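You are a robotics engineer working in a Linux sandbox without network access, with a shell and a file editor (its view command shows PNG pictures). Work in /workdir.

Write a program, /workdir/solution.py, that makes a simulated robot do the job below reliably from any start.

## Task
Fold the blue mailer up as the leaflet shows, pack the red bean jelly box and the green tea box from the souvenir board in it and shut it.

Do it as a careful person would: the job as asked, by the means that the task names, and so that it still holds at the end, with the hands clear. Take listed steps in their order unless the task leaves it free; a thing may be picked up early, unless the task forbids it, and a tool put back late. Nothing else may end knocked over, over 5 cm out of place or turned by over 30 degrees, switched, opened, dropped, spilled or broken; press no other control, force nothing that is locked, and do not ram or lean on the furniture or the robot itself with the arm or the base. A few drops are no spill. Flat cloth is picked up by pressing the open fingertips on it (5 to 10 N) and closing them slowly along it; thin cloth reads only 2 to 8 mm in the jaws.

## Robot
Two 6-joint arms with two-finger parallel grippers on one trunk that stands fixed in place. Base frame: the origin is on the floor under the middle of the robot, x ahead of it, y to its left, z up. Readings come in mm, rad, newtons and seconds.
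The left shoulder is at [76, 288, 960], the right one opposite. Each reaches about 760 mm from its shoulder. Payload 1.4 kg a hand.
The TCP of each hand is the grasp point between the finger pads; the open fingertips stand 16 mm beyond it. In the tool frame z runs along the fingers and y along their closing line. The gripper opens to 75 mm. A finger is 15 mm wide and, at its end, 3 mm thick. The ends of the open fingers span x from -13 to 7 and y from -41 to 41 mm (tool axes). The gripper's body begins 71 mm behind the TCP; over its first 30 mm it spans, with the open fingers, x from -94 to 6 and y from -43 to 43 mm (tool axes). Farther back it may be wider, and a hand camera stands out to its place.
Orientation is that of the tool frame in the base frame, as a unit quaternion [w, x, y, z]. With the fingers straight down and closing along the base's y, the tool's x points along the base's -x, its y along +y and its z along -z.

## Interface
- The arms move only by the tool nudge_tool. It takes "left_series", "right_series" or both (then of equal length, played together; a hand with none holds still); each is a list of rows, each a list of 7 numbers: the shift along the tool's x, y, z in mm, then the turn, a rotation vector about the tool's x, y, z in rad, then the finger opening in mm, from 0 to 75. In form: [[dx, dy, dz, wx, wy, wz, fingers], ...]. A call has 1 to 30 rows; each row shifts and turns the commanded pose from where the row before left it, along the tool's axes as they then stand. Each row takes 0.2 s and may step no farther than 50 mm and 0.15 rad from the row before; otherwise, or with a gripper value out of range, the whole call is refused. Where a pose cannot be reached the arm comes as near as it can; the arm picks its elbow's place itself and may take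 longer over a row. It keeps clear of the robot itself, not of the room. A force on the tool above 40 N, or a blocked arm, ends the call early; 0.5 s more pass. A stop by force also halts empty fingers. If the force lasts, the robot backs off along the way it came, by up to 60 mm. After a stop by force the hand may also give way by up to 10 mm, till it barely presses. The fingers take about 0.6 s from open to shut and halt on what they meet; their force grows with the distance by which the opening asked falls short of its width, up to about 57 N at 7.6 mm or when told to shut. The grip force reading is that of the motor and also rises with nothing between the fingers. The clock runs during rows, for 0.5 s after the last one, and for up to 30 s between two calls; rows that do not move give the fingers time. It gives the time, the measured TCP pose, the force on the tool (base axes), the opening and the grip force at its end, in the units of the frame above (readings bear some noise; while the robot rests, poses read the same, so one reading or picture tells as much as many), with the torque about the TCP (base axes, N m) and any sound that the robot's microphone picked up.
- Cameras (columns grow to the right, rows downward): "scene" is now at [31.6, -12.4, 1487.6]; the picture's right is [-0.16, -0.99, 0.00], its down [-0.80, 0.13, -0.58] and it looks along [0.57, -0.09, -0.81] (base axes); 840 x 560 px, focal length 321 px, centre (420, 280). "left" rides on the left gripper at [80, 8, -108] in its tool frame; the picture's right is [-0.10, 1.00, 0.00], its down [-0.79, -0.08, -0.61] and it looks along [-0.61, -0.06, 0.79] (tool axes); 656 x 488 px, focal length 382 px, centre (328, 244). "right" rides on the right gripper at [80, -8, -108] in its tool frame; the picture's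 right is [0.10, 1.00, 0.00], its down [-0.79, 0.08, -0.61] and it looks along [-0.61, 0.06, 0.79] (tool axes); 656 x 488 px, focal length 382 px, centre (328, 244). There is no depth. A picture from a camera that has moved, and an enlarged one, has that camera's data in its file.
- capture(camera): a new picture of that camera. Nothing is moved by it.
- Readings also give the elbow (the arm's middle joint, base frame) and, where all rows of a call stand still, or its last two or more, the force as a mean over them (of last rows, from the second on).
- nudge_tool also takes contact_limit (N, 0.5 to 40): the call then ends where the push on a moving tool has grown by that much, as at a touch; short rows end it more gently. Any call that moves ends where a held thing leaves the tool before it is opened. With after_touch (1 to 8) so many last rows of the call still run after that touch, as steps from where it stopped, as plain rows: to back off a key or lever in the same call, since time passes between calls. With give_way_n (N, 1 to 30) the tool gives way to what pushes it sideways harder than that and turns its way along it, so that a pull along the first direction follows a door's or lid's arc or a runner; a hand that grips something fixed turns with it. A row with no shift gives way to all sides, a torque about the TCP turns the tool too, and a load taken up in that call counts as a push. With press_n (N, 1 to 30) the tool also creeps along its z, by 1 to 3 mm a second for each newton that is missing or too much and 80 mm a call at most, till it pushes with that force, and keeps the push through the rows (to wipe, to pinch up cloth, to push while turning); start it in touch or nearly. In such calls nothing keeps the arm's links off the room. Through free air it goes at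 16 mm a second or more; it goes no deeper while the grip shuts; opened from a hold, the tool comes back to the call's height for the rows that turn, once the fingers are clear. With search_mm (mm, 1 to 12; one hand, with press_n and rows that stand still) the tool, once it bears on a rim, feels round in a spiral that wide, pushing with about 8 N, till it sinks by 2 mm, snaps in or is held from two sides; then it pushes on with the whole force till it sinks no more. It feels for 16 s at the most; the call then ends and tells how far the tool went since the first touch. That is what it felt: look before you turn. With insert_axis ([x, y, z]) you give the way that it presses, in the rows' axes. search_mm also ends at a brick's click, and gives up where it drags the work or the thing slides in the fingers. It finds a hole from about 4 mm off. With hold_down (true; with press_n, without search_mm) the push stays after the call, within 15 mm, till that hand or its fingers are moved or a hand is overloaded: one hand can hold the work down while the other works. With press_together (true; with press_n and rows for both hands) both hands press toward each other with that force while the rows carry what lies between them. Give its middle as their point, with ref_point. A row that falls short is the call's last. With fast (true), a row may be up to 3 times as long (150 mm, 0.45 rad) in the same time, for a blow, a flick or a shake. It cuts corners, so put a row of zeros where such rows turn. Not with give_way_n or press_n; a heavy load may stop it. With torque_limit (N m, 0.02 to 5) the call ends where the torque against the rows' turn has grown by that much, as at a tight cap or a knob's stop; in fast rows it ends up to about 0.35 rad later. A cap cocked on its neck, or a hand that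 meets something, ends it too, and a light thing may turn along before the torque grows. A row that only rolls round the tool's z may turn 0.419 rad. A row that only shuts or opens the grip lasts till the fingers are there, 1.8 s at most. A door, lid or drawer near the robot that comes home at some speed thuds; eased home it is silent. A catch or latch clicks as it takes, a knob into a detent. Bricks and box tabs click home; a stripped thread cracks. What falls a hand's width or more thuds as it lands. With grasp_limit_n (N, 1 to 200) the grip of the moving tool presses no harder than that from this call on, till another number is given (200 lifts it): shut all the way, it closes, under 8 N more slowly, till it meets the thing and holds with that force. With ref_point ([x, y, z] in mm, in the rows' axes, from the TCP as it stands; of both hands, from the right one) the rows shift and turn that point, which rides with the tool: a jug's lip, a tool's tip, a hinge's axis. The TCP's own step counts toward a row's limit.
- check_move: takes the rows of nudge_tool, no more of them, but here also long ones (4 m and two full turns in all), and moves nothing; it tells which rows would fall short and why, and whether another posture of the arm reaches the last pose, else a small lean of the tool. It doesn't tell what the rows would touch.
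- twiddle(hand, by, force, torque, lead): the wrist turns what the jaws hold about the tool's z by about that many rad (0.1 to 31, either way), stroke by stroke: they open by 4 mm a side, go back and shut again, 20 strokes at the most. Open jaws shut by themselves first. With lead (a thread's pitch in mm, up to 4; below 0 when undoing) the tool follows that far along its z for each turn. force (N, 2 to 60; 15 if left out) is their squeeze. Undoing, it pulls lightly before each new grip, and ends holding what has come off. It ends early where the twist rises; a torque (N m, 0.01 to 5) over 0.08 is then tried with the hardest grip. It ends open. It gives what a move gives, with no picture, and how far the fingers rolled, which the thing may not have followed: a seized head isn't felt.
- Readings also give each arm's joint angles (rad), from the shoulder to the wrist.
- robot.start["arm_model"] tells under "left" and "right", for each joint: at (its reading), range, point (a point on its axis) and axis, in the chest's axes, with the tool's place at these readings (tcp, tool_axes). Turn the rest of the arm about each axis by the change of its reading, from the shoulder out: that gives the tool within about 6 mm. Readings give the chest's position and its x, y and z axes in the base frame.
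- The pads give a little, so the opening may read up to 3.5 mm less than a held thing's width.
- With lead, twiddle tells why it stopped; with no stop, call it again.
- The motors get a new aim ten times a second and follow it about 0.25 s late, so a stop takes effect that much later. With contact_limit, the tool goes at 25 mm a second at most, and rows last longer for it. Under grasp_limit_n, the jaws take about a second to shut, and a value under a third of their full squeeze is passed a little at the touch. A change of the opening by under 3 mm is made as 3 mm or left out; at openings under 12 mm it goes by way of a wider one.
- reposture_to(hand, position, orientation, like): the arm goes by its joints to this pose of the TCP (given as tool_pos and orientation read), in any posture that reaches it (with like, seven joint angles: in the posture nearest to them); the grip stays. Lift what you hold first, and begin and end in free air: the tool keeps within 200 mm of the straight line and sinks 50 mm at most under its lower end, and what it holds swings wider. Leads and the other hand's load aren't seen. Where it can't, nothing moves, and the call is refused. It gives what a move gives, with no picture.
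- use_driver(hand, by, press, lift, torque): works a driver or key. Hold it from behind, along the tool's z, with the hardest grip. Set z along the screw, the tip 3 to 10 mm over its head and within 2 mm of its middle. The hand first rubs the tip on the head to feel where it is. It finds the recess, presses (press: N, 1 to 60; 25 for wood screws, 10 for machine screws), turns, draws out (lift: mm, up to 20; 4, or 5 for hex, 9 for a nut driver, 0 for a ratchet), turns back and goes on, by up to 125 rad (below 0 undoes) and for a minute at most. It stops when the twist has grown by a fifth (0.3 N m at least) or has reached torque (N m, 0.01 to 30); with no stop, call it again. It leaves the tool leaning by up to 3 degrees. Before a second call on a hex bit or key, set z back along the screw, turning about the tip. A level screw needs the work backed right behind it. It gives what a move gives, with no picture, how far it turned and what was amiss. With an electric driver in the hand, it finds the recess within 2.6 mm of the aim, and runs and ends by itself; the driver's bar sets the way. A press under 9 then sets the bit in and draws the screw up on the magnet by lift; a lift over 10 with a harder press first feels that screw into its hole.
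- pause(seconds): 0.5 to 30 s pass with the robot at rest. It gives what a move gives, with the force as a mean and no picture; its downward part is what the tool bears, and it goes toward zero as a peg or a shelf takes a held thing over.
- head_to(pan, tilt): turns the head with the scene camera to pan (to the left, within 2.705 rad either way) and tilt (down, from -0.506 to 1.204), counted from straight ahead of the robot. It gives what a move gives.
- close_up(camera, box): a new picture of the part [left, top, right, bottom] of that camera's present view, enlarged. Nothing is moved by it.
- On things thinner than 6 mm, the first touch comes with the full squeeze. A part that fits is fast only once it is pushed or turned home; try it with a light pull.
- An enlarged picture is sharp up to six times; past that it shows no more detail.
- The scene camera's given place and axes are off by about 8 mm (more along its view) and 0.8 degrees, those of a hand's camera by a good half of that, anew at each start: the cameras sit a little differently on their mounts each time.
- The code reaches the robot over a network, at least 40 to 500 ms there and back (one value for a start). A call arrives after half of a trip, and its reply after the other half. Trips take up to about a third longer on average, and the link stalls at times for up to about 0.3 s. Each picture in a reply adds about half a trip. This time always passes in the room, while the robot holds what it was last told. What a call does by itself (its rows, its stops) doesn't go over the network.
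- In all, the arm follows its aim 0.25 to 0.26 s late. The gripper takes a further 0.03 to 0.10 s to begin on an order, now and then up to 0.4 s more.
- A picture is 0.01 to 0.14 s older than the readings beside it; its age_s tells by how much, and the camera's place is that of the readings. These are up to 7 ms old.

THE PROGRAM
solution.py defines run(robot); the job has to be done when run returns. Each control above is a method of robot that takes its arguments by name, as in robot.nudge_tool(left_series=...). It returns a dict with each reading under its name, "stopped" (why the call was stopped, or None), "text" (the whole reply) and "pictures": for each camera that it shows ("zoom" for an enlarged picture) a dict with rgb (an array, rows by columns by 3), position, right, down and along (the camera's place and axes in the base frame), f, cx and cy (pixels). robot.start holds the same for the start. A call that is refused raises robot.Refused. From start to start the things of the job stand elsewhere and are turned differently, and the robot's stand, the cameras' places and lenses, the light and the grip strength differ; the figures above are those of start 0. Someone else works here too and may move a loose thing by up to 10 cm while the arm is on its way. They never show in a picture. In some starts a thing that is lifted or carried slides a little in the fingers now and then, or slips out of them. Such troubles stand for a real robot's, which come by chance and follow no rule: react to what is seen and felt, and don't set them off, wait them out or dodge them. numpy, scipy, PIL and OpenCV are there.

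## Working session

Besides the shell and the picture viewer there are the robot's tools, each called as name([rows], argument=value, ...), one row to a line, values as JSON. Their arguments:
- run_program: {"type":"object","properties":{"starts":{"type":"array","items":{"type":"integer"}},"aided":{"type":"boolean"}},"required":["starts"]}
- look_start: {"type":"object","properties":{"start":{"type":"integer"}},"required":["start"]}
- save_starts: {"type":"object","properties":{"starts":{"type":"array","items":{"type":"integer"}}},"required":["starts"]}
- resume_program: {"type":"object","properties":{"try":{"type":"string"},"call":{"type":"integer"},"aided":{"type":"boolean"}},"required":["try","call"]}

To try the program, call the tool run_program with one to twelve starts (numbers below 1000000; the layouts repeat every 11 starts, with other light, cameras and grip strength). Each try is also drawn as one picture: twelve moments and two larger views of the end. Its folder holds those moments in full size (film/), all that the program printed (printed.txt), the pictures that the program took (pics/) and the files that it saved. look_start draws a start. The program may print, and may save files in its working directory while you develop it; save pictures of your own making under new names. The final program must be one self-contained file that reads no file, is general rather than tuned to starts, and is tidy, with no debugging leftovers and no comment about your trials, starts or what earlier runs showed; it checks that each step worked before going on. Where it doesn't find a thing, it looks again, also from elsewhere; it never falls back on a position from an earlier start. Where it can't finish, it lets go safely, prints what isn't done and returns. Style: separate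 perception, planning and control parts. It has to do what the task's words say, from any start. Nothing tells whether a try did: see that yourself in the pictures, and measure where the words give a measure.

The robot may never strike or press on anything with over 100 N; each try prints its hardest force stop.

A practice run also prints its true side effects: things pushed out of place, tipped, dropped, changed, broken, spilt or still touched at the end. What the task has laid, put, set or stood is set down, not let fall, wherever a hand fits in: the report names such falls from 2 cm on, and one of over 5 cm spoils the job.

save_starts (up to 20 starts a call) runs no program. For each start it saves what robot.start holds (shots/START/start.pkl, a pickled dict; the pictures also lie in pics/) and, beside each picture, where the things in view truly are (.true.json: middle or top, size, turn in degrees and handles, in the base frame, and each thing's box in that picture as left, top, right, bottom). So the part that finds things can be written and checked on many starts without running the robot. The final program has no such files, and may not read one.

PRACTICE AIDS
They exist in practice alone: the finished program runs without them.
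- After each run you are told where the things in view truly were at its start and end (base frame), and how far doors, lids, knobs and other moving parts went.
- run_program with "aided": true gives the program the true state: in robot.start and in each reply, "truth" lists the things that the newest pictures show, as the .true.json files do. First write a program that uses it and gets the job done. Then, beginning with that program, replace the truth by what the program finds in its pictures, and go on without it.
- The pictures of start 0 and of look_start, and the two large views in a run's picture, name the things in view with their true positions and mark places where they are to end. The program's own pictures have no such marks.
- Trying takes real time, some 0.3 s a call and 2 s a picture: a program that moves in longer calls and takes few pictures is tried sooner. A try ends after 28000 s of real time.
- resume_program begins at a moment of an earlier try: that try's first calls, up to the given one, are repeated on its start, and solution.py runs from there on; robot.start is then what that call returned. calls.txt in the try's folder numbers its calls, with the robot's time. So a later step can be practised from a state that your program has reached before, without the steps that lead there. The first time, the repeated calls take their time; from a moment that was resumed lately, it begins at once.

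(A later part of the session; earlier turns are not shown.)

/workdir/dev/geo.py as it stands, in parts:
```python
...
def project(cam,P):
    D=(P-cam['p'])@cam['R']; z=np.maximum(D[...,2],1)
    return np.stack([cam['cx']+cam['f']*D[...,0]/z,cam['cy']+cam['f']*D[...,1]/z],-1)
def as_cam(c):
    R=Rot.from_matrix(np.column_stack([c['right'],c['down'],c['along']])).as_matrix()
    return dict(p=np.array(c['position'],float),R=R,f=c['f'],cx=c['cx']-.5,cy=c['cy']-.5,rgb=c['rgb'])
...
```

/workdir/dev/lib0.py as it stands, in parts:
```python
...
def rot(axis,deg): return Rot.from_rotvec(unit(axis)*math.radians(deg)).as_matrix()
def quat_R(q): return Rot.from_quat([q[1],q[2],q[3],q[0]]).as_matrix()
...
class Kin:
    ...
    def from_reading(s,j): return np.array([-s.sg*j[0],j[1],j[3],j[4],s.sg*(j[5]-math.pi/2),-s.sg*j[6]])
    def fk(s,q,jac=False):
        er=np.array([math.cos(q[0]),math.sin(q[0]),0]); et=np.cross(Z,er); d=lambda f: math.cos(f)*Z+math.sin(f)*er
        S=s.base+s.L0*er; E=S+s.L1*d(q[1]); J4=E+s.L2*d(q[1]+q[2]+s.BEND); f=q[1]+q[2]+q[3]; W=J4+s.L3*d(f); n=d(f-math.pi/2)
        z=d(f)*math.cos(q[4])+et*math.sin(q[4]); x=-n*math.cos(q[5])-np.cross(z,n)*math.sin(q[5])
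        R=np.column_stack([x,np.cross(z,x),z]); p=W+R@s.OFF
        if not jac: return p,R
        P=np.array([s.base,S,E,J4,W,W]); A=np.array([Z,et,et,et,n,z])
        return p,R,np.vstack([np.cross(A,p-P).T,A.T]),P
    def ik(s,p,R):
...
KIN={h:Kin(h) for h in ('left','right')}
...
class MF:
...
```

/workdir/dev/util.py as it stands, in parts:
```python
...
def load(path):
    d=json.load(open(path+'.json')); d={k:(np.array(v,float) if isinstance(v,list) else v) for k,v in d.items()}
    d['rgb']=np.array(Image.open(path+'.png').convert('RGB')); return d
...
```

View /workdir/start0/pics/000_scene.png

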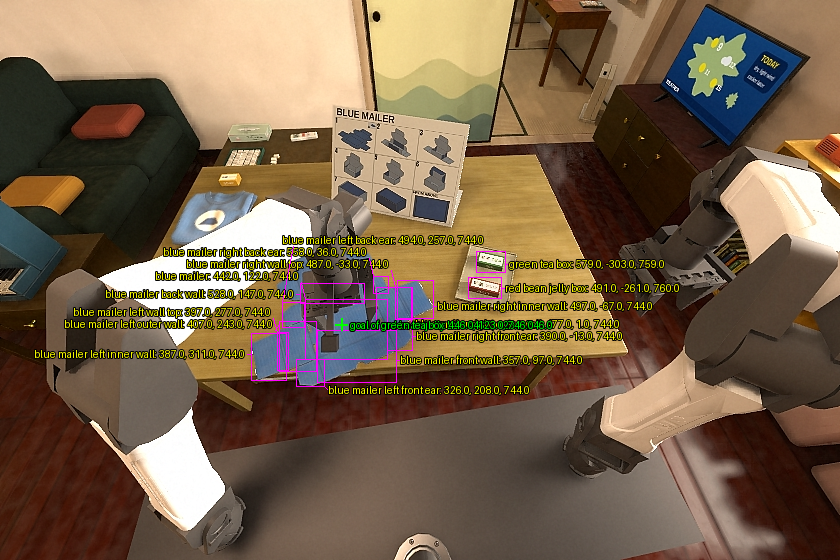

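```bash
cd /workdir; cat dev/util.py dev/last.sh dev/mont.py; python -c "
import pickle,numpy as np,cv2
from PIL import Image
ims=[]
for run,k in (('009_start0',0),('009_start3',3),('009_start4',20),('009_start3',22)):
    T,d=pickle.load(open('runs/'+run+'/cal.pkl','rb')); c=d[k][3]; ims.append(c['rgb']); print(c['f'],c['cx'],c['cy'],c.keys())
Image.fromarray(np.vstack([np.hstack(ims[:2]),np.hstack(ims[2:])])).save('tmp/a.png')
"
```

```text
import json, numpy as np, cv2, pickle
from PIL import Image
def load(path):
    d=json.load(open(path+'.json')); d={k:(np.array(v,float) if isinstance(v,list) else v) for k,v in d.items()}
    d['rgb']=np.array(Image.open(path+'.png').convert('RGB')); return d
def proj(c,P):
    D=np.asarray(P,float)-c['position']; z=D@c['along']
    return np.stack([c['cx']+c['f']*(D@c['right'])/z, c['cy']+c['f']*(D@c['down'])/z],-1)
def rect(c,O,ex,ey,xr,yr,s):
    xs=np.arange(xr[0],xr[1],1/s); ys=np.arange(yr[1],yr[0],-1/s)
    X,Y=np.meshgrid(xs,ys); P=O+X[...,None]*ex+Y[...,None]*ey
    uv=proj(c,P).astype(np.float32)-0.5
    return cv2.remap(c['rgb'],uv[...,0],uv[...,1],cv2.INTER_CUBIC)
def hit(c,uv,z):
    uv=np.asarray(uv,float); d=np.array(c['along'])+np.multiply.outer((uv[...,0]-c['cx'])/c['f'],c['right'])+np.multiply.outer((uv[...,1]-c['cy'])/c['f'],c['down'])
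    return np.array(c['position'])+d*((z-c['position'][2])/d[...,2])[...,None]
#!/bin/bash
# montage of the last run's pictures: last.sh cols width pattern
cd /workdir; R=$(ls -d runs/* | sort -V | tail -1); python3 dev/mont.py ${1:-2} ${2:-700} $(ls $R/pics/*.png | grep -v 000_ | grep -E "${3:-zoom}" | tail -${4:-12})
import sys, numpy as np, glob
from PIL import Image, ImageDraw
def mont(files,out,cols=2,w=840):
    ims=[]
    for f in files:
        im=Image.open(f).convert('RGB'); im.thumbnail((w,int(w*0.7))) if im.width>w or im.height>w*0.7 else None
        t=Image.new('RGB',(w,int(w*0.68))); t.paste(im,(0,0)); ImageDraw.Draw(t).text((3,3),f.split('/')[-1],fill=(255,255,0)); ims.append(np.array(t))
    while len(ims)%cols: ims.append(ims[0]*0)
    Image.fromarray(np.vstack([np.hstack(ims[i:i+cols]) for i in range(0,len(ims),cols)])).save(out)
if __name__=='__main__':
    mont(sys.argv[3:],'/workdir/tmp/m.png',int(sys.argv[1]),int(sys.argv[2]))
381.9 328.0 244.0 dict_keys(['position', 'right', 'down', 'along', 'f', 'cx', 'cy', 'age_s', 'rgb'])
381.9 328.0 244.0 dict_keys(['position', 'right', 'down', 'along', 'f', 'cx', 'cy', 'age_s', 'rgb'])
381.9 328.0 244.0 dict_keys(['position', 'right', 'down', 'along', 'f', 'cx', 'cy', 'age_s', 'rgb'])
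381.9 328.0 244.0 dict_keys(['position', 'right', 'down', 'along', 'f', 'cx', 'cy', 'age_s', 'rgb'])
```

View /workdir/tmp/a.png

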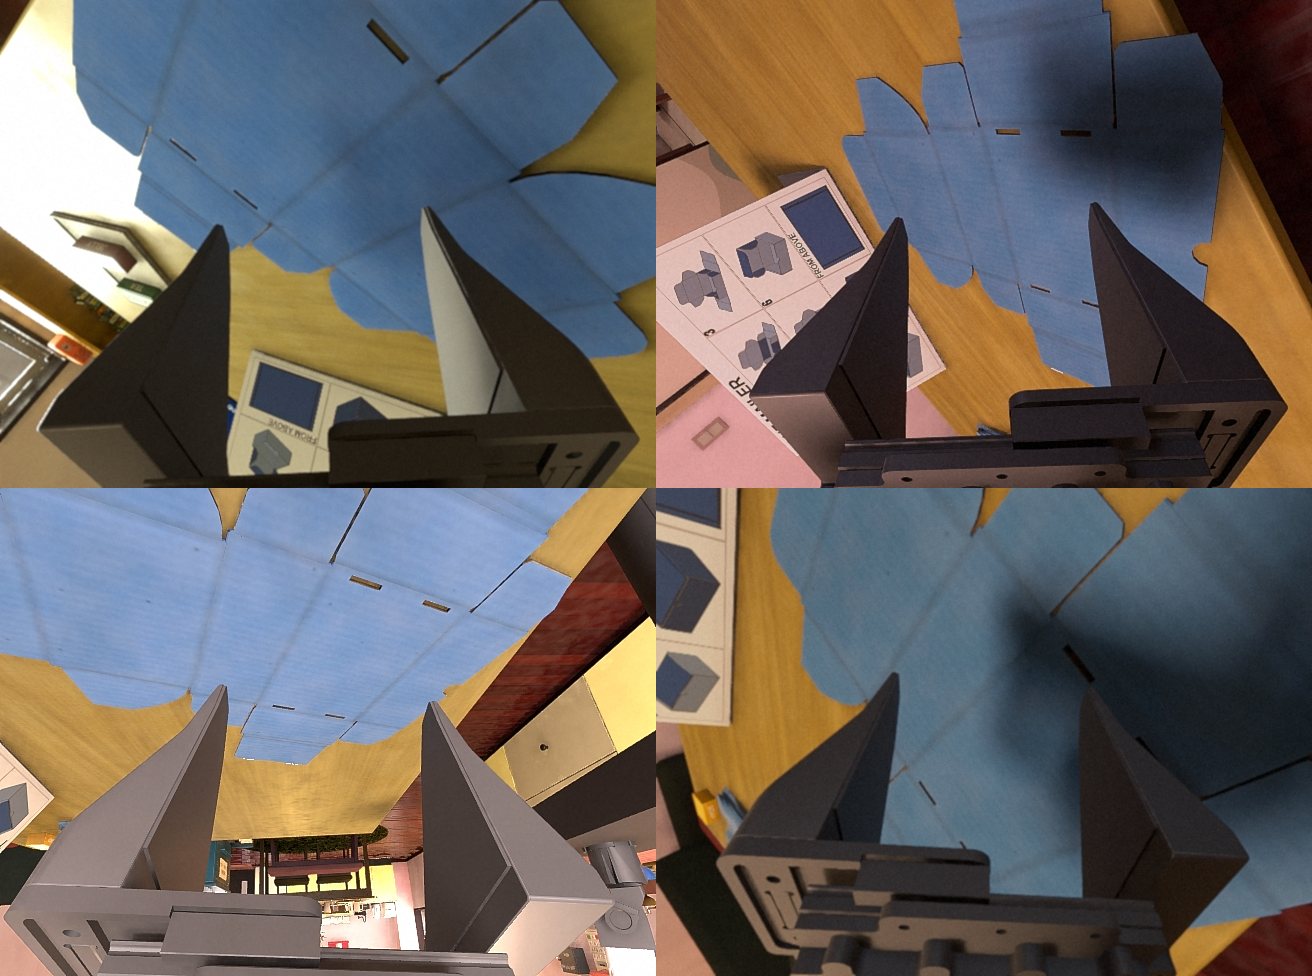

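```bash
cd /workdir; cat > dev/cal3.py <<'E'
import sys; sys.path.insert(0,'/workdir/dev')
from lib0 import *
from scipy.optimize import least_squares
np.set_printoptions(precision=2,suppress=True)
def grav(K,q):
    p,R,J,P=K.fk(q,True); A=J[3:].T
    coms=[(1,(P[1]+P[2])/2,1.2),(2,(P[2]+P[3])/2,1.0),(3,(P[3]+P[4])/2,.45),(4,P[4],.4),(5,P[4]+R[:,2]*70,.7)]
    return np.array([sum(np.cross(c-P[i],-Z*9.81e-3*m)@A[i] for k,c,m in coms if k>=i) for i in range(6)])
G_=dict(off=(6,3),mt=(3,7),mr=(3,.6),flex=(6,1.),gsign=(6,.5),back=(6,.5),base=(3,5),baser=(3,1),scale=(6,2),L=(3,3),sin=(12,1))
for run in sys.argv[1:]:
    D=pickle.load(open(run+'/fit.pkl','rb')); T,_=pickle.load(open(run+'/cal.pkl','rb')); M=MF(T)
    D=[x for x in D if x[6].max()<3]
    G=[grav(KIN[x[0]],x[1]) for x in D]; S=[np.tanh((KIN[x[0]].ik(*x[8])[0]-x[1])/0.003) for x in D]
    for groups in (['off','mt','mr'],['off','mt','mr','flex'],['off','mt','mr','gsign'],['off','mt','mr','flex','back'],['off','mt','mr','flex','gsign','back'],['off','mt','mr','flex','base','baser'],['off','mt','mr','flex','scale'],['off','mt','mr','flex','L'],['off','mt','mr','flex','sin']):
        n=sum(G_[g][0] for g in groups)
        def unpack(u):
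            P={g:np.zeros(v[0]) for g,v in G_.items()}; k=0
            for g in groups: P[g]=u[k:k+G_[g][0]]*G_[g][1]; k+=G_[g][0]
            return P
        def res(u,raw=False):
            PP={'left':unpack(u[4:4+n]),'right':unpack(u[4+n:])}; out=[]; Q=rot(Z,u[3]*.3); t=u[:3]*.5
            for e,g,s in zip(D,G,S):
                P=PP[e[0]]; K=KIN[e[0]]; K.L1=264+P['L'][0]; K.L2=252.3+P['L'][1]; K.L3=73.9+P['L'][2]
                p,R=K.fk(e[1]+np.radians(P['off']+P['flex']*g+P['back']*s+P['gsign']*np.tanh(g/.1)+P['scale']*(e[1]-[0,.6,1.5,.8,0,0])+P['sin'][:6]*np.sin(2*e[1])+P['sin'][6:]*np.cos(2*e[1])))
                B=Rot.from_rotvec(np.radians(P['baser'])).as_matrix(); p=K.base+P['base']+B@(p-K.base); R=B@R
                c=p+R@[80,0,-108]+R@P['mt']; R=R@Rot.from_rotvec(np.radians(P['mr'])).as_matrix(); p=c-R@[80,0,-108]
                out.append(np.r_[p-(M.O+t+Q@(e[4]-M.O)),np.degrees(Rot.from_matrix(R@(Q@e[5]).T).as_rotvec())*4])
            return np.array(out) if raw else np.r_[np.ravel(out),u]
        f=least_squares(res,np.zeros(4+2*n),max_nfev=6)
        print(run[-6:],len(D),groups[3:],'rms',np.sqrt((res(f.x,1)**2).mean(0)),'cost',round(f.cost))
        if groups[3:]==['flex','gsign','back']:
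            for u in (f.x[4:4+n],f.x[4+n:]): print('    ',{g:v for g,v in unpack(u).items() if g in groups})
E
time python dev/cal3.py runs/009_start0 runs/009_start3 runs/009_start4 | sed 's/array//g'
```

```text
start0 32 [] rms [0.88 0.94 1.19 0.62 0.75 0.74] cost 79
start0 32 ['flex'] rms [0.83 0.8  0.94 0.59 0.73 0.73] cost 63
start0 32 ['gsign'] rms [0.89 0.94 1.19 0.61 0.73 0.74] cost 79
start0 32 ['flex', 'back'] rms [0.8  0.64 0.92 0.59 0.7  0.59] cost 54
start0 32 ['flex', 'gsign', 'back'] rms [0.79 0.62 0.92 0.58 0.69 0.58] cost 53
     {'off': ([ 0.2 , -1.68,  0.98, -2.1 , -0.29, -2.6 ]), 'mt': ([5.36, 0.67, 3.22]), 'mr': ([-0.21,  0.25, -0.11]), 'flex': ([-0.  ,  0.09,  0.12, -0.17, -0.39,  0.  ]), 'gsign': ([-0.  , -0.05,  0.03,  0.22,  0.12,  0.  ]), 'back': ([-0.05, -0.04, -0.1 , -0.03,  0.06, -0.04])}
     {'off': ([ 0.46, -0.62, -0.74,  0.11, -1.75, -0.32]), 'mt': ([ 2.34,  1.41, -1.2 ]), 'mr': ([-0.39,  0.32, -0.04]), 'flex': ([ 0.  ,  0.05,  0.14,  0.36,  0.21, -0.  ]), 'gsign': ([-0.  , -0.02, -0.02,  0.01,  0.06,  0.  ]), 'back': ([-0.11, -0.04,  0.02, -0.06, -0.01, -0.1 ])}
start0 32 ['flex', 'base', 'baser'] rms [0.54 0.78 0.47 0.42 0.42 0.59] cost 33
start0 32 ['flex', 'scale'] rms [0.68 0.69 0.92 0.54 0.59 0.73] cost 51
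start0 32 ['flex', 'L'] rms [0.55 0.67 0.89 0.56 0.46 0.73] cost 46
start0 32 ['flex', 'sin'] rms [0.64 0.65 0.91 0.53 0.58 0.69] cost 48
start3 32 [] rms [1.73 2.22 2.13 1.31 1.3  0.96] cost 357
start3 32 ['flex'] rms [1.46 2.11 1.16 1.72 1.42 1.  ] cost 280
start3 32 ['gsign'] rms [1.7  2.2  2.07 1.38 1.31 0.96] cost 352
start3 32 ['flex', 'back'] rms [1.54 2.06 1.09 1.64 1.34 0.93] cost 265
start3 32 ['flex', 'gsign', 'back'] rms [1.54 2.04 1.09 1.65 1.32 0.93] cost 264
     {'off': ([-1.26, -3.12,  1.3 , -4.84,  1.29,  0.57]), 'mt': ([10.31, -2.64, -5.65]), 'mr': ([0.54, 0.01, 0.06]), 'flex': ([ 0.  ,  0.12,  0.29,  0.14, -0.31, -0.  ]), 'gsign': ([-0.  , -0.09,  0.04,  0.16,  0.31, -0.  ]), 'back': ([-0.04, -0.01, -0.11, -0.03,  0.07, -0.15])}
     {'off': ([ 1.54, -2.12,  1.41, -4.14, -2.34, -1.99]), 'mt': ([  3.84,  -2.06, -12.65]), 'mr': ([ 0.21, -0.44, -0.05]), 'flex': ([-0.  ,  0.15,  0.05,  0.07,  0.21,  0.  ]), 'gsign': ([ 0.  , -0.06,  0.04, -0.11, -0.05,  0.  ]), 'back': ([-0.05, -0.06, -0.14, -0.01,  0.07, -0.18])}
start3 32 ['flex', 'base', 'baser'] rms [0.98 1.02 0.65 1.19 0.58 0.71] cost 93
start3 32 ['flex', 'scale'] rms [1.56 1.89 1.18 1.58 1.35 1.03] cost 251
start3 32 ['flex', 'L'] rms [1.53 1.82 1.19 1.48 1.27 1.04] cost 229
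start3 32 ['flex', 'sin'] rms [1.42 1.95 1.25 1.57 1.38 1.01] cost 253
start4 32 [] rms [1.13 1.57 1.69 0.7  1.11 1.  ] cost 190
start4 32 ['flex'] rms [0.85 1.5  1.05 0.85 1.06 0.99] cost 136
start4 32 ['gsign'] rms [1.11 1.55 1.74 0.62 1.01 0.98] cost 184
start4 32 ['flex', 'back'] rms [0.84 0.94 0.92 0.83 1.   0.61] cost 95
start4 32 ['flex', 'gsign', 'back'] rms [0.84 0.9  0.92 0.84 0.97 0.6 ] cost 92
     {'off': ([ 0.18, -1.59,  0.55, -1.65, -0.43,  0.22]), 'mt': ([-0.22, -3.66,  0.33]), 'mr': ([0.03, 0.21, 0.07]), 'flex': ([-0.  ,  0.09,  0.11,  0.03,  0.18, -0.  ]), 'gsign': ([ 0.  , -0.04,  0.02,  0.13,  0.15, -0.  ]), 'back': ([-0.16, -0.09, -0.  , -0.02, -0.06, -0.08])}
     {'off': ([ 0.37, -2.78,  1.15, -3.88, -0.12,  0.54]), 'mt': ([ 1.59, -0.75,  1.75]), 'mr': ([-0.39, -0.35,  0.03]), 'flex': ([-0.  ,  0.11,  0.31,  0.83, -0.49,  0.  ]), 'gsign': ([-0.  , -0.08,  0.03, -0.09,  0.31, -0.  ]), 'back': ([-0.25,  0.09, -0.13, -0.15, -0.09,  0.03])}
start4 32 ['flex', 'base', 'baser'] rms [0.56 1.03 0.52 0.52 0.71 0.73] cost 53
start4 32 ['flex', 'scale'] rms [0.84 1.32 1.05 0.78 1.02 0.96] cost 112
start4 32 ['flex', 'L'] rms [0.85 1.25 1.04 0.77 0.91 1.03] cost 105
start4 32 ['flex', 'sin'] rms [0.82 1.37 0.96 0.82 1.02 0.96] cost 115
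real	0m41.148s
user	0m52.644s
sys	0m0.220s
```

```bash
cd /workdir; sed -i "s/for groups in (\[.*$/for groups in ([ 'off','mt','mr']+e for e in (['base','back'],['baser','back'],['base','baser','back'],['flex','base','baser','back'],['flex','base','baser','back','L'],['flex','base','baser','back','scale'],['flex','base','baser','back','sin'])):/; s/if groups\[3:\]==.*/if groups[3:]==['flex','base','baser','back']:/" dev/cal3.py; time python dev/cal3.py runs/009_start0 runs/009_start3 runs/009_start4 | sed 's/array//g'
```

```text
start0 32 ['base', 'back'] rms [0.5  0.7  0.95 0.63 0.67 0.59] cost 48
start0 32 ['baser', 'back'] rms [0.78 0.67 0.68 0.46 0.62 0.42] cost 43
start0 32 ['base', 'baser', 'back'] rms [0.43 0.67 0.42 0.44 0.53 0.41] cost 27
start0 32 ['flex', 'base', 'baser', 'back'] rms [0.42 0.58 0.39 0.39 0.36 0.4 ] cost 22
     {'off': ([-0.01, -0.17, -0.36, -1.2 , -0.6 , -2.79]), 'mt': ([5.22, 1.21, 4.71]), 'mr': ([-0.15,  0.16, -0.13]), 'flex': ([-0.  ,  0.06,  0.07,  0.49,  0.41,  0.  ]), 'back': ([-0.13, -0.05, -0.02, -0.01,  0.  , -0.05]), 'base': ([-5.03,  3.47, -1.27]), 'baser': ([ 0.26, -0.82, -0.  ])}
     {'off': ([ 0.33, -0.38,  0.05, -0.15, -1.34, -0.08]), 'mt': ([ 1.97,  1.14, -1.34]), 'mr': ([-0.38,  0.35, -0.02]), 'flex': ([-0.  ,  0.05,  0.07,  0.22,  0.78, -0.  ]), 'back': ([-0.13, -0.05, -0.  , -0.03, -0.06, -0.09]), 'base': ([-0.93,  1.84,  0.78]), 'baser': ([-0.16, -0.6 ,  0.04])}
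start0 32 ['flex', 'base', 'baser', 'back', 'L'] rms [0.39 0.53 0.39 0.39 0.35 0.4 ] cost 20
start0 32 ['flex', 'base', 'baser', 'back', 'scale'] rms [0.4  0.56 0.36 0.37 0.32 0.4 ] cost 19
start0 32 ['flex', 'base', 'baser', 'back', 'sin'] rms [0.38 0.5  0.3  0.38 0.33 0.38] cost 18
start3 32 ['base', 'back'] rms [1.03 1.02 1.04 1.28 0.64 0.6 ] cost 111
start3 32 ['baser', 'back'] rms [1.54 2.   1.54 1.27 1.2  0.8 ] cost 268
start3 32 ['base', 'baser', 'back'] rms [0.89 1.   0.67 1.19 0.6  0.55] cost 88
start3 32 ['flex', 'base', 'baser', 'back'] rms [0.86 0.97 0.64 1.12 0.55 0.56] cost 82
     {'off': ([-0.29, -1.36,  0.59, -4.3 ,  0.87,  1.28]), 'mt': ([ 9.45, -2.57, -3.83]), 'mr': ([0.53, 0.04, 0.09]), 'flex': ([-0.  ,  0.07,  0.07,  0.33,  0.78,  0.  ]), 'back': ([-0.14, -0.01, -0.02,  0.02,  0.  , -0.1 ]), 'base': ([-14.75,  -1.4 ,   2.  ]), 'baser': ([ 0.11, -0.11, -0.03])}
     {'off': ([ 0.48,  1.13, -0.03, -4.21, -1.03, -2.41]), 'mt': ([ 3.94, -3.6 , -6.42]), 'mr': ([ 0.17, -0.46, -0.04]), 'flex': ([-0.  ,  0.02, -0.06,  0.53,  0.75, -0.  ]), 'back': ([-0.08,  0.01,  0.02,  0.01,  0.04, -0.12]), 'base': ([-17.13,   0.66,   7.21]), 'baser': ([-0.64, -1.09,  0.05])}
start3 32 ['flex', 'base', 'baser', 'back', 'L'] rms [0.8  0.98 0.62 1.06 0.49 0.55] cost 76
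start3 32 ['flex', 'base', 'baser', 'back', 'scale'] rms [0.79 0.91 0.6  0.97 0.52 0.56] cost 72
start3 32 ['flex', 'base', 'baser', 'back', 'sin'] rms [0.72 0.91 0.52 0.91 0.55 0.51] cost 68
start4 32 ['base', 'back'] rms [0.66 0.82 0.99 0.65 0.73 0.56] cost 59
start4 32 ['baser', 'back'] rms [1.03 1.03 1.11 0.71 0.82 0.43] cost 103
start4 32 ['base', 'baser', 'back'] rms [0.58 0.73 0.59 0.55 0.63 0.41] cost 39
start4 32 ['flex', 'base', 'baser', 'back'] rms [0.41 0.56 0.45 0.47 0.63 0.37] cost 28
     {'off': ([ 0.41, -0.66, -0.04, -1.09, -0.86,  0.16]), 'mt': ([-0.37, -3.43,  0.97]), 'mr': ([0.02, 0.22, 0.06]), 'flex': ([-0.  ,  0.07,  0.03,  0.43,  1.05,  0.  ]), 'back': ([-0.16, -0.03, -0.  , -0.04, -0.06, -0.09]), 'base': ([-6.26, -0.28, -1.85]), 'baser': ([ 0.11, -0.67,  0.05])}
     {'off': ([ 0.03, -1.14,  0.69, -3.24,  0.24,  0.19]), 'mt': ([ 1.65, -1.07,  2.98]), 'mr': ([-0.37, -0.38,  0.02]), 'flex': ([0.  , 0.08, 0.03, 0.61, 0.36, 0.  ]), 'back': ([-0.2 ,  0.02, -0.05, -0.09, -0.09,  0.02]), 'base': ([-9.26, -0.75,  0.78]), 'baser': ([-0.26, -0.36,  0.  ])}
start4 32 ['flex', 'base', 'baser', 'back', 'L'] rms [0.44 0.46 0.42 0.44 0.6  0.37] cost 25
start4 32 ['flex', 'base', 'baser', 'back', 'scale'] rms [0.42 0.49 0.4  0.46 0.61 0.36] cost 25
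start4 32 ['flex', 'base', 'baser', 'back', 'sin'] rms [0.4  0.48 0.38 0.41 0.6  0.35] cost 24
real	0m39.028s
user	0m49.624s
sys	0m0.156s
```

```bash
cd /workdir; cat > dev/fr1.py <<'E'
import sys; sys.path.insert(0,'/workdir/dev')
from lib0 import *
np.set_printoptions(precision=2,suppress=True)
exec(open('/workdir/dev/cal3.py').read().split('G_=')[0].split('np.set_print')[1].split('\n',1)[1])
for run in sys.argv[1:]:
    D=pickle.load(open(run+'/fit.pkl','rb'))
    for h in KIN:
        K=KIN[h]; d=[x for x in D if x[0]==h]
        qc=np.array([K.ik(*x[8])[0] for x in d]); q=np.array([K.from_reading(x[9][h+'_joint angles']) for x in d]); g=np.array([grav(K,x) for x in q])
        e=np.degrees(q-qc)[1:]; s=np.sign(np.diff(qc,axis=0)); g=g[1:]
        out=[]
        for j in range(6):
            A=np.c_[s[:,j],g[:,j],np.ones(len(s)),s[:,j]*abs(g[:,j])]
            if j in(0,5): A=A[:,[0,2]]
            else: A=A[:,:3]
            c=np.linalg.lstsq(A,e[:,j],rcond=None)[0]; out.append(f'{c} sd {np.std(e[:,j]-A@c):.2f}')
        print(run[-6:],h[0],' | '.join(out))
        if run.endswith('0') and h=='left':
            for a,b,c in zip(e,s,g): print('   ',a,b,c)
E
python dev/fr1.py runs/009_start0 runs/009_start3 runs/009_start4
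```

```text
start0 l [-0.23  0.02] sd 0.16 | [-0.79 -0.08  0.86] sd 0.12 | [-0.64  0.3  -1.48] sd 0.30 | [-0.49 -0.22  0.02] sd 0.27 | [-0.47  0.89  0.03] sd 0.11 | [-0.46 -0.04] sd 0.18
    [-0.33  1.02 -0.69  0.51 -0.19  0.59] [ 1. -1.  1. -1.  1. -1.] [ 0.    7.65  4.68  0.38  0.2  -0.  ]
    [ 0.28 -0.66  0.68 -0.17 -0.43 -0.56] [-1.  1. -1.  1.  1.  1.] [ 0.   10.06  4.9   0.26  0.16  0.  ]
    [ 0.21  0.7  -0.28  0.25 -0.68  0.22] [ 1. -1.  1. -1.  1. -1.] [ 0.    9.5   4.85  0.4  -0.09  0.  ]
    [ 0.36 -0.83  0.57 -0.31 -0.43  0.36] [-1.  1. -1.  1.  1. -1.] [ 0.   11.38  4.28 -0.48 -0.2  -0.  ]
    [-0.19  0.98  0.41  0.16  0.45  0.69] [ 1. -1. -1. -1. -1. -1.] [ 0.   11.64  4.81 -0.1   0.09 -0.  ]
    [-0.32  0.88 -1.07  0.85 -0.29  0.38] [ 1. -1.  1. -1.  1. -1.] [0.   9.53 4.86 0.   0.05 0.  ]
    [ 0.05  1.01 -1.09  0.86 -0.8   0.04] [-1. -1.  1. -1.  1. -1.] [ 0.    8.53  4.96  0.43 -0.21 -0.  ]
    [-0.41  1.02 -0.45  0.4   0.45 -0.68] [ 1. -1.  1. -1. -1.  1.] [ 0.    7.59  4.67  0.67 -0.07 -0.  ]
    [ 0.21 -0.59  0.97  0.1  -0.49  0.44] [-1.  1. -1. -1.  1. -1.] [ 0.    8.01  4.93  0.78 -0.07 -0.  ]
    [ 0.27 -1.03  1.06 -0.46 -0.68  0.48] [-1.  1. -1.  1.  1. -1.] [ 0.   12.03  5.03  0.06 -0.29 -0.  ]
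    [-0.19  0.91 -0.54  0.26  0.72  0.35] [ 1. -1.  1. -1. -1. -1.] [0.   9.01 4.9  0.48 0.1  0.  ]
    [ 0.27 -0.57  0.55 -0.54 -0.42 -0.28] [-1.  1. -1.  1.  1.  1.] [ 0.    9.7   4.6  -0.04 -0.16 -0.  ]
    [-0.24  1.1  -0.61  0.07  0.56  0.3 ] [ 1. -1.  1. -1. -1. -1.] [0.   8.33 4.75 0.29 0.08 0.  ]
    [ 0.06 -0.48 -0.07  0.87 -0.73  0.42] [-1.  1. -1. -1.  1. -1.] [ 0.    9.74  4.71  0.34 -0.2  -0.  ]
    [ 0.48  1.18 -0.62 -0.84 -0.7   0.75] [-1. -1.  1.  1.  1. -1.] [ 0.    8.45  4.64  0.2  -0.28 -0.  ]
start0 r [-0.18  0.08] sd 0.09 | [-0.74 -0.12  1.16] sd 0.12 | [-0.59 -0.37  2.41] sd 0.31 | [-0.43  0.62 -0.48] sd 0.28 | [-0.41  0.74  0.  ] sd 0.17 | [-0.43  0.02] sd 0.18
start3 l [-0.24 -0.06] sd 0.16 | [-0.87  0.02 -0.28] sd 0.23 | [-0.7  -0.06  0.35] sd 0.49 | [-0.28  1.15 -0.36] sd 0.31 | [-0.37  0.68 -0.04] sd 0.13 | [-0.42 -0.1 ] sd 0.17
start3 r [-0.15  0.13] sd 0.14 | [-0.51 -0.09  0.63] sd 0.26 | [-0.51 -0.31  1.57] sd 0.42 | [-0.62 -0.39  0.5 ] sd 0.24 | [-0.52  0.12  0.1 ] sd 0.06 | [-0.26  0.03] sd 0.16
start4 l [-0.26  0.  ] sd 0.07 | [-0.64 -0.11  1.18] sd 0.37 | [-0.49  0.02 -0.05] sd 0.66 | [-0.38  0.18 -0.11] sd 0.24 | [-0.47  0.54  0.04] sd 0.09 | [-0.43 -0.05] sd 0.16
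start4 r [-0.25  0.11] sd 0.11 | [-0.69 -0.01  0.07] sd 0.20 | [-0.6  -0.46  2.07] sd 0.36 | [-0.29  0.35  0.11] sd 0.35 | [-0.47  1.1   0.08] sd 0.15 | [-0.34  0.02] sd 0.15
```

```bash
cd /workdir; cat > dev/tip1.py <<'E'
import sys; sys.path.insert(0,'/workdir/dev')
from lib0 import *
exec(open('/workdir/dev/geo.py').read())
from PIL import Image
fit={('0','left'):([5.22,1.21,4.71],[-.15,.16,-.13]),('0','right'):([1.97,1.14,-1.34],[-.38,.35,-.02]),('3','left'):([9.45,-2.57,-3.83],[.53,.04,.09]),('3','right'):([3.94,-3.6,-6.42],[.17,-.46,-.04]),('4','left'):([-.37,-3.43,.97],[.02,.22,.06]),('4','right'):([1.65,-1.07,2.98],[-.37,-.38,.02])}
rows=[]
for (s,h),(mt,mr) in fit.items():
    T,data=pickle.load(open(f'runs/009_start{s}/cal.pkl','rb')); d=[x for x in data if x[0]==h]
    B=np.mean([cv2.GaussianBlur(x[3]['rgb'],(0,0),.5) for x in d],0).astype(np.uint8)
    r=d[0][2]; cam=as_cam(d[0][3]); p=np.array(r[h+'_tool_pos']);R=quat_R(r[h+'_orientation'])
    c=dict(cam,p=R.T@(cam['p']-p)+mt,R=Rot.from_rotvec(np.radians(mr)).as_matrix()@R.T@cam['R']); print(R.T@(cam['p']-p),(R.T@cam['R']).round(4).tolist(),r[h+'_grip_width'])
    t=[]
    for sg in (-1,1):
        u0=project(c,np.array([0,sg*38,16.])).round().astype(int); k=6
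        im=cv2.resize(B[u0[1]-20:u0[1]+50,u0[0]-35:u0[0]+35],None,fx=k,fy=k,interpolation=cv2.INTER_CUBIC)
        for P in [(x,sg*y,16.) for x in (-6,6) for y in (37.5,40)]+[(6.2,sg*37.5,z) for z in (6,-4)]:
            u=(project(c,np.array(P))-u0+[35,20]+.5)*k; cv2.circle(im,tuple(u.round().astype(int)),3,(255,0,0),-1)
        t.append(im)
    rows.append(np.hstack(t))
im=np.vstack([np.hstack(rows[i:i+2]) for i in (0,2,4)])
Image.fromarray(im).resize((1260,945)).save('tmp/a.png')
E
python dev/tip1.py
```

```text
[  78.8    8.4 -109. ] [[-0.0965, -0.7859, -0.6108], [0.9953, -0.0757, -0.0598], [0.0007, -0.6137, 0.7895]] 75.0
[  80.    -7.8 -108.1] [[0.0975, -0.7863, -0.6101], [0.9952, 0.0774, 0.0593], [0.0006, -0.613, 0.7901]] 75.0
[  78.8    7.9 -109.2] [[-0.0983, -0.7881, -0.6077], [0.9952, -0.0776, -0.0603], [0.0004, -0.6107, 0.7919]] 75.0
[  80.2   -7.6 -107.8] [[0.0981, -0.7849, -0.6118], [0.9952, 0.0788, 0.0585], [0.0023, -0.6146, 0.7889]] 75.0
[  78.7    8.2 -109.2] [[-0.0986, -0.7871, -0.6089], [0.9951, -0.0796, -0.0583], [-0.0026, -0.6117, 0.7911]] 75.2
[  80.4   -7.5 -107.7] [[0.0985, -0.785, -0.6116], [0.9951, 0.0786, 0.0594], [0.0014, -0.6145, 0.7889]] 75.2
```

View /workdir/tmp/a.png

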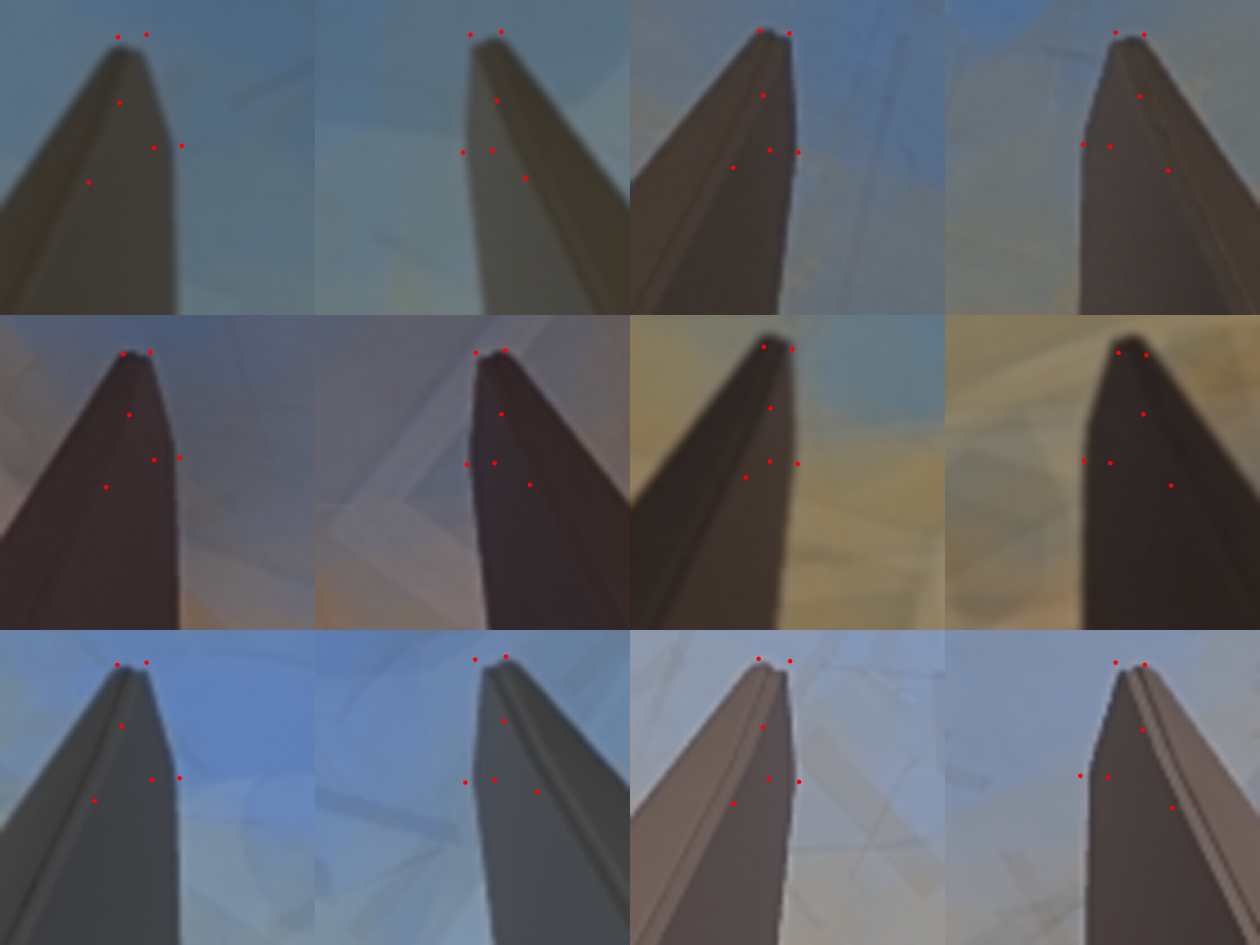

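```bash
cd /workdir; cat > dev/kp.py <<'E'
import sys,glob; sys.path.insert(0,'/workdir/dev')
from lib0 import *
np.set_printoptions(precision=2,suppress=True)
for f in sorted(glob.glob('runs/00[5-9]*/log.pkl')):
    _,L=pickle.load(open(f,'rb'))
    for h in KIN:
        K=KIN[h]; E=[];T=[]
        for cmd,r in L:
            q=K.from_reading(r[h+'_joint angles']); J=K.fk(q,True)[2].copy(); J[:3]/=1000
            E.append(K.ik(*cmd[h])[0]-q); T.append(-J.T@np.r_[r[h+'_force'],r[h+'_wrist_torque']])
        E=np.array(E);T=np.array(T)
        print(f[5:15],h[0],len(E),np.array([np.polyfit(E[:,j],T[:,j],1)[0] for j in range(6)]),np.array([np.corrcoef(E[:,j],T[:,j])[0,1] for j in range(6)]))
E
python dev/kp.py 2>/dev/null; python - <<'E'
import pickle
s=pickle.load(open('/workdir/shots/0/start.pkl','rb')); print([k for k in s]); print(s['arm_model']['left'])
E
```

```text
007_start0 l 15 [-3.4  48.7  96.44 -1.36  2.29 17.53] [-0.08  0.76  0.93 -0.03  0.08  0.92]
007_start0 r 15 [ 60.77   2.77  -6.85  21.33  17.85 -13.66] [  nan  0.26 -0.75  0.86   nan -0.12]
008_start0 l 13 [ -4.54  16.58  94.7  -30.23  -0.62  17.18] [-0.17  0.36  0.91 -0.22 -0.03  0.84]
008_start0 r 13 [-139.1    31.99 -155.26  142.41   48.49   -4.  ] [-0.25  0.66 -0.66  0.87  0.43   nan]
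009_start0 l 35 [ 38.97 -18.97  95.43 -37.79  -0.35   7.89] [ 0.36 -0.5   0.79 -0.29 -0.02  0.33]
009_start0 r 35 [ 56.73  -9.66  82.5  -26.09  -2.35   1.33] [ 0.43 -0.17  0.7  -0.3  -0.09  0.06]
009_start3 l 35 [ 64.74  -8.24 104.06 -44.61  -6.04  -4.71] [ 0.44 -0.17  0.75 -0.3  -0.14 -0.2 ]
009_start3 r 35 [ 18.13 -26.65  85.28  -8.82   0.31  10.76] [ 0.13 -0.33  0.51 -0.08  0.01  0.32]
009_start4 l 35 [ 26.74 -32.25  82.99  37.1   -0.16  10.77] [ 0.3  -0.59  0.54  0.36 -0.01  0.38]
009_start4 r 35 [  2.91 -22.54 109.2  -21.86  -0.21  12.33] [ 0.04 -0.38  0.72 -0.16 -0.01  0.45]
['stopped', 'text', 'time_s', 'left_tool_pos', 'left_orientation', 'left_force', 'left_wrist_torque', 'left_grip_width', 'left_grasp_force', 'left_joint angles', 'left_elbow', 'right_tool_pos', 'right_orientation', 'right_force', 'right_wrist_torque', 'right_grip_width', 'right_grasp_force', 'right_joint angles', 'right_elbow', 'chest position', 'chest axes', 'head pan, tilt', 'pictures', 'arm_model']
{'at': [0.61279, 0.40125, 0.0, 1.43309, 1.30673, 1.57778, 0.61244], 'range': [[-2.58309, 3.01942], [-1.53589, 2.05949], [0.0, 0.0], [0.03491, 3.05433], [-1.53589, 1.53589], [0.03491, 3.10669], [-2.05949, 2.05949]], 'point': [[60.0, 300.0, -40.9], [76.3, 288.5, 0.0], [76.3, 288.5, 0.0], [160.7, 229.2, 243.0], [367.0, 84.1, 237.1], [399.3, 61.4, 163.2], [367.2, 84.3, 127.8]], 'axis': [[0.0, 0.0, -1.0], [0.5752, 0.818, 0.0], [0.0, 0.0, 0.0], [0.5752, 0.818, 0.0], [0.5752, 0.818, 0.0], [0.818, -0.5752, 0.0005], [-0.0044, -0.0054, 1.0]], 'slides': [False, False, False, False, False, False, False], 'tcp': [323.7, 85.1, -3.3], 'tool_axes': [[-1.0, 0.0003, -0.0044], [0.0003, 1.0, 0.0054], [0.0044, 0.0054, -1.0]]}
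```

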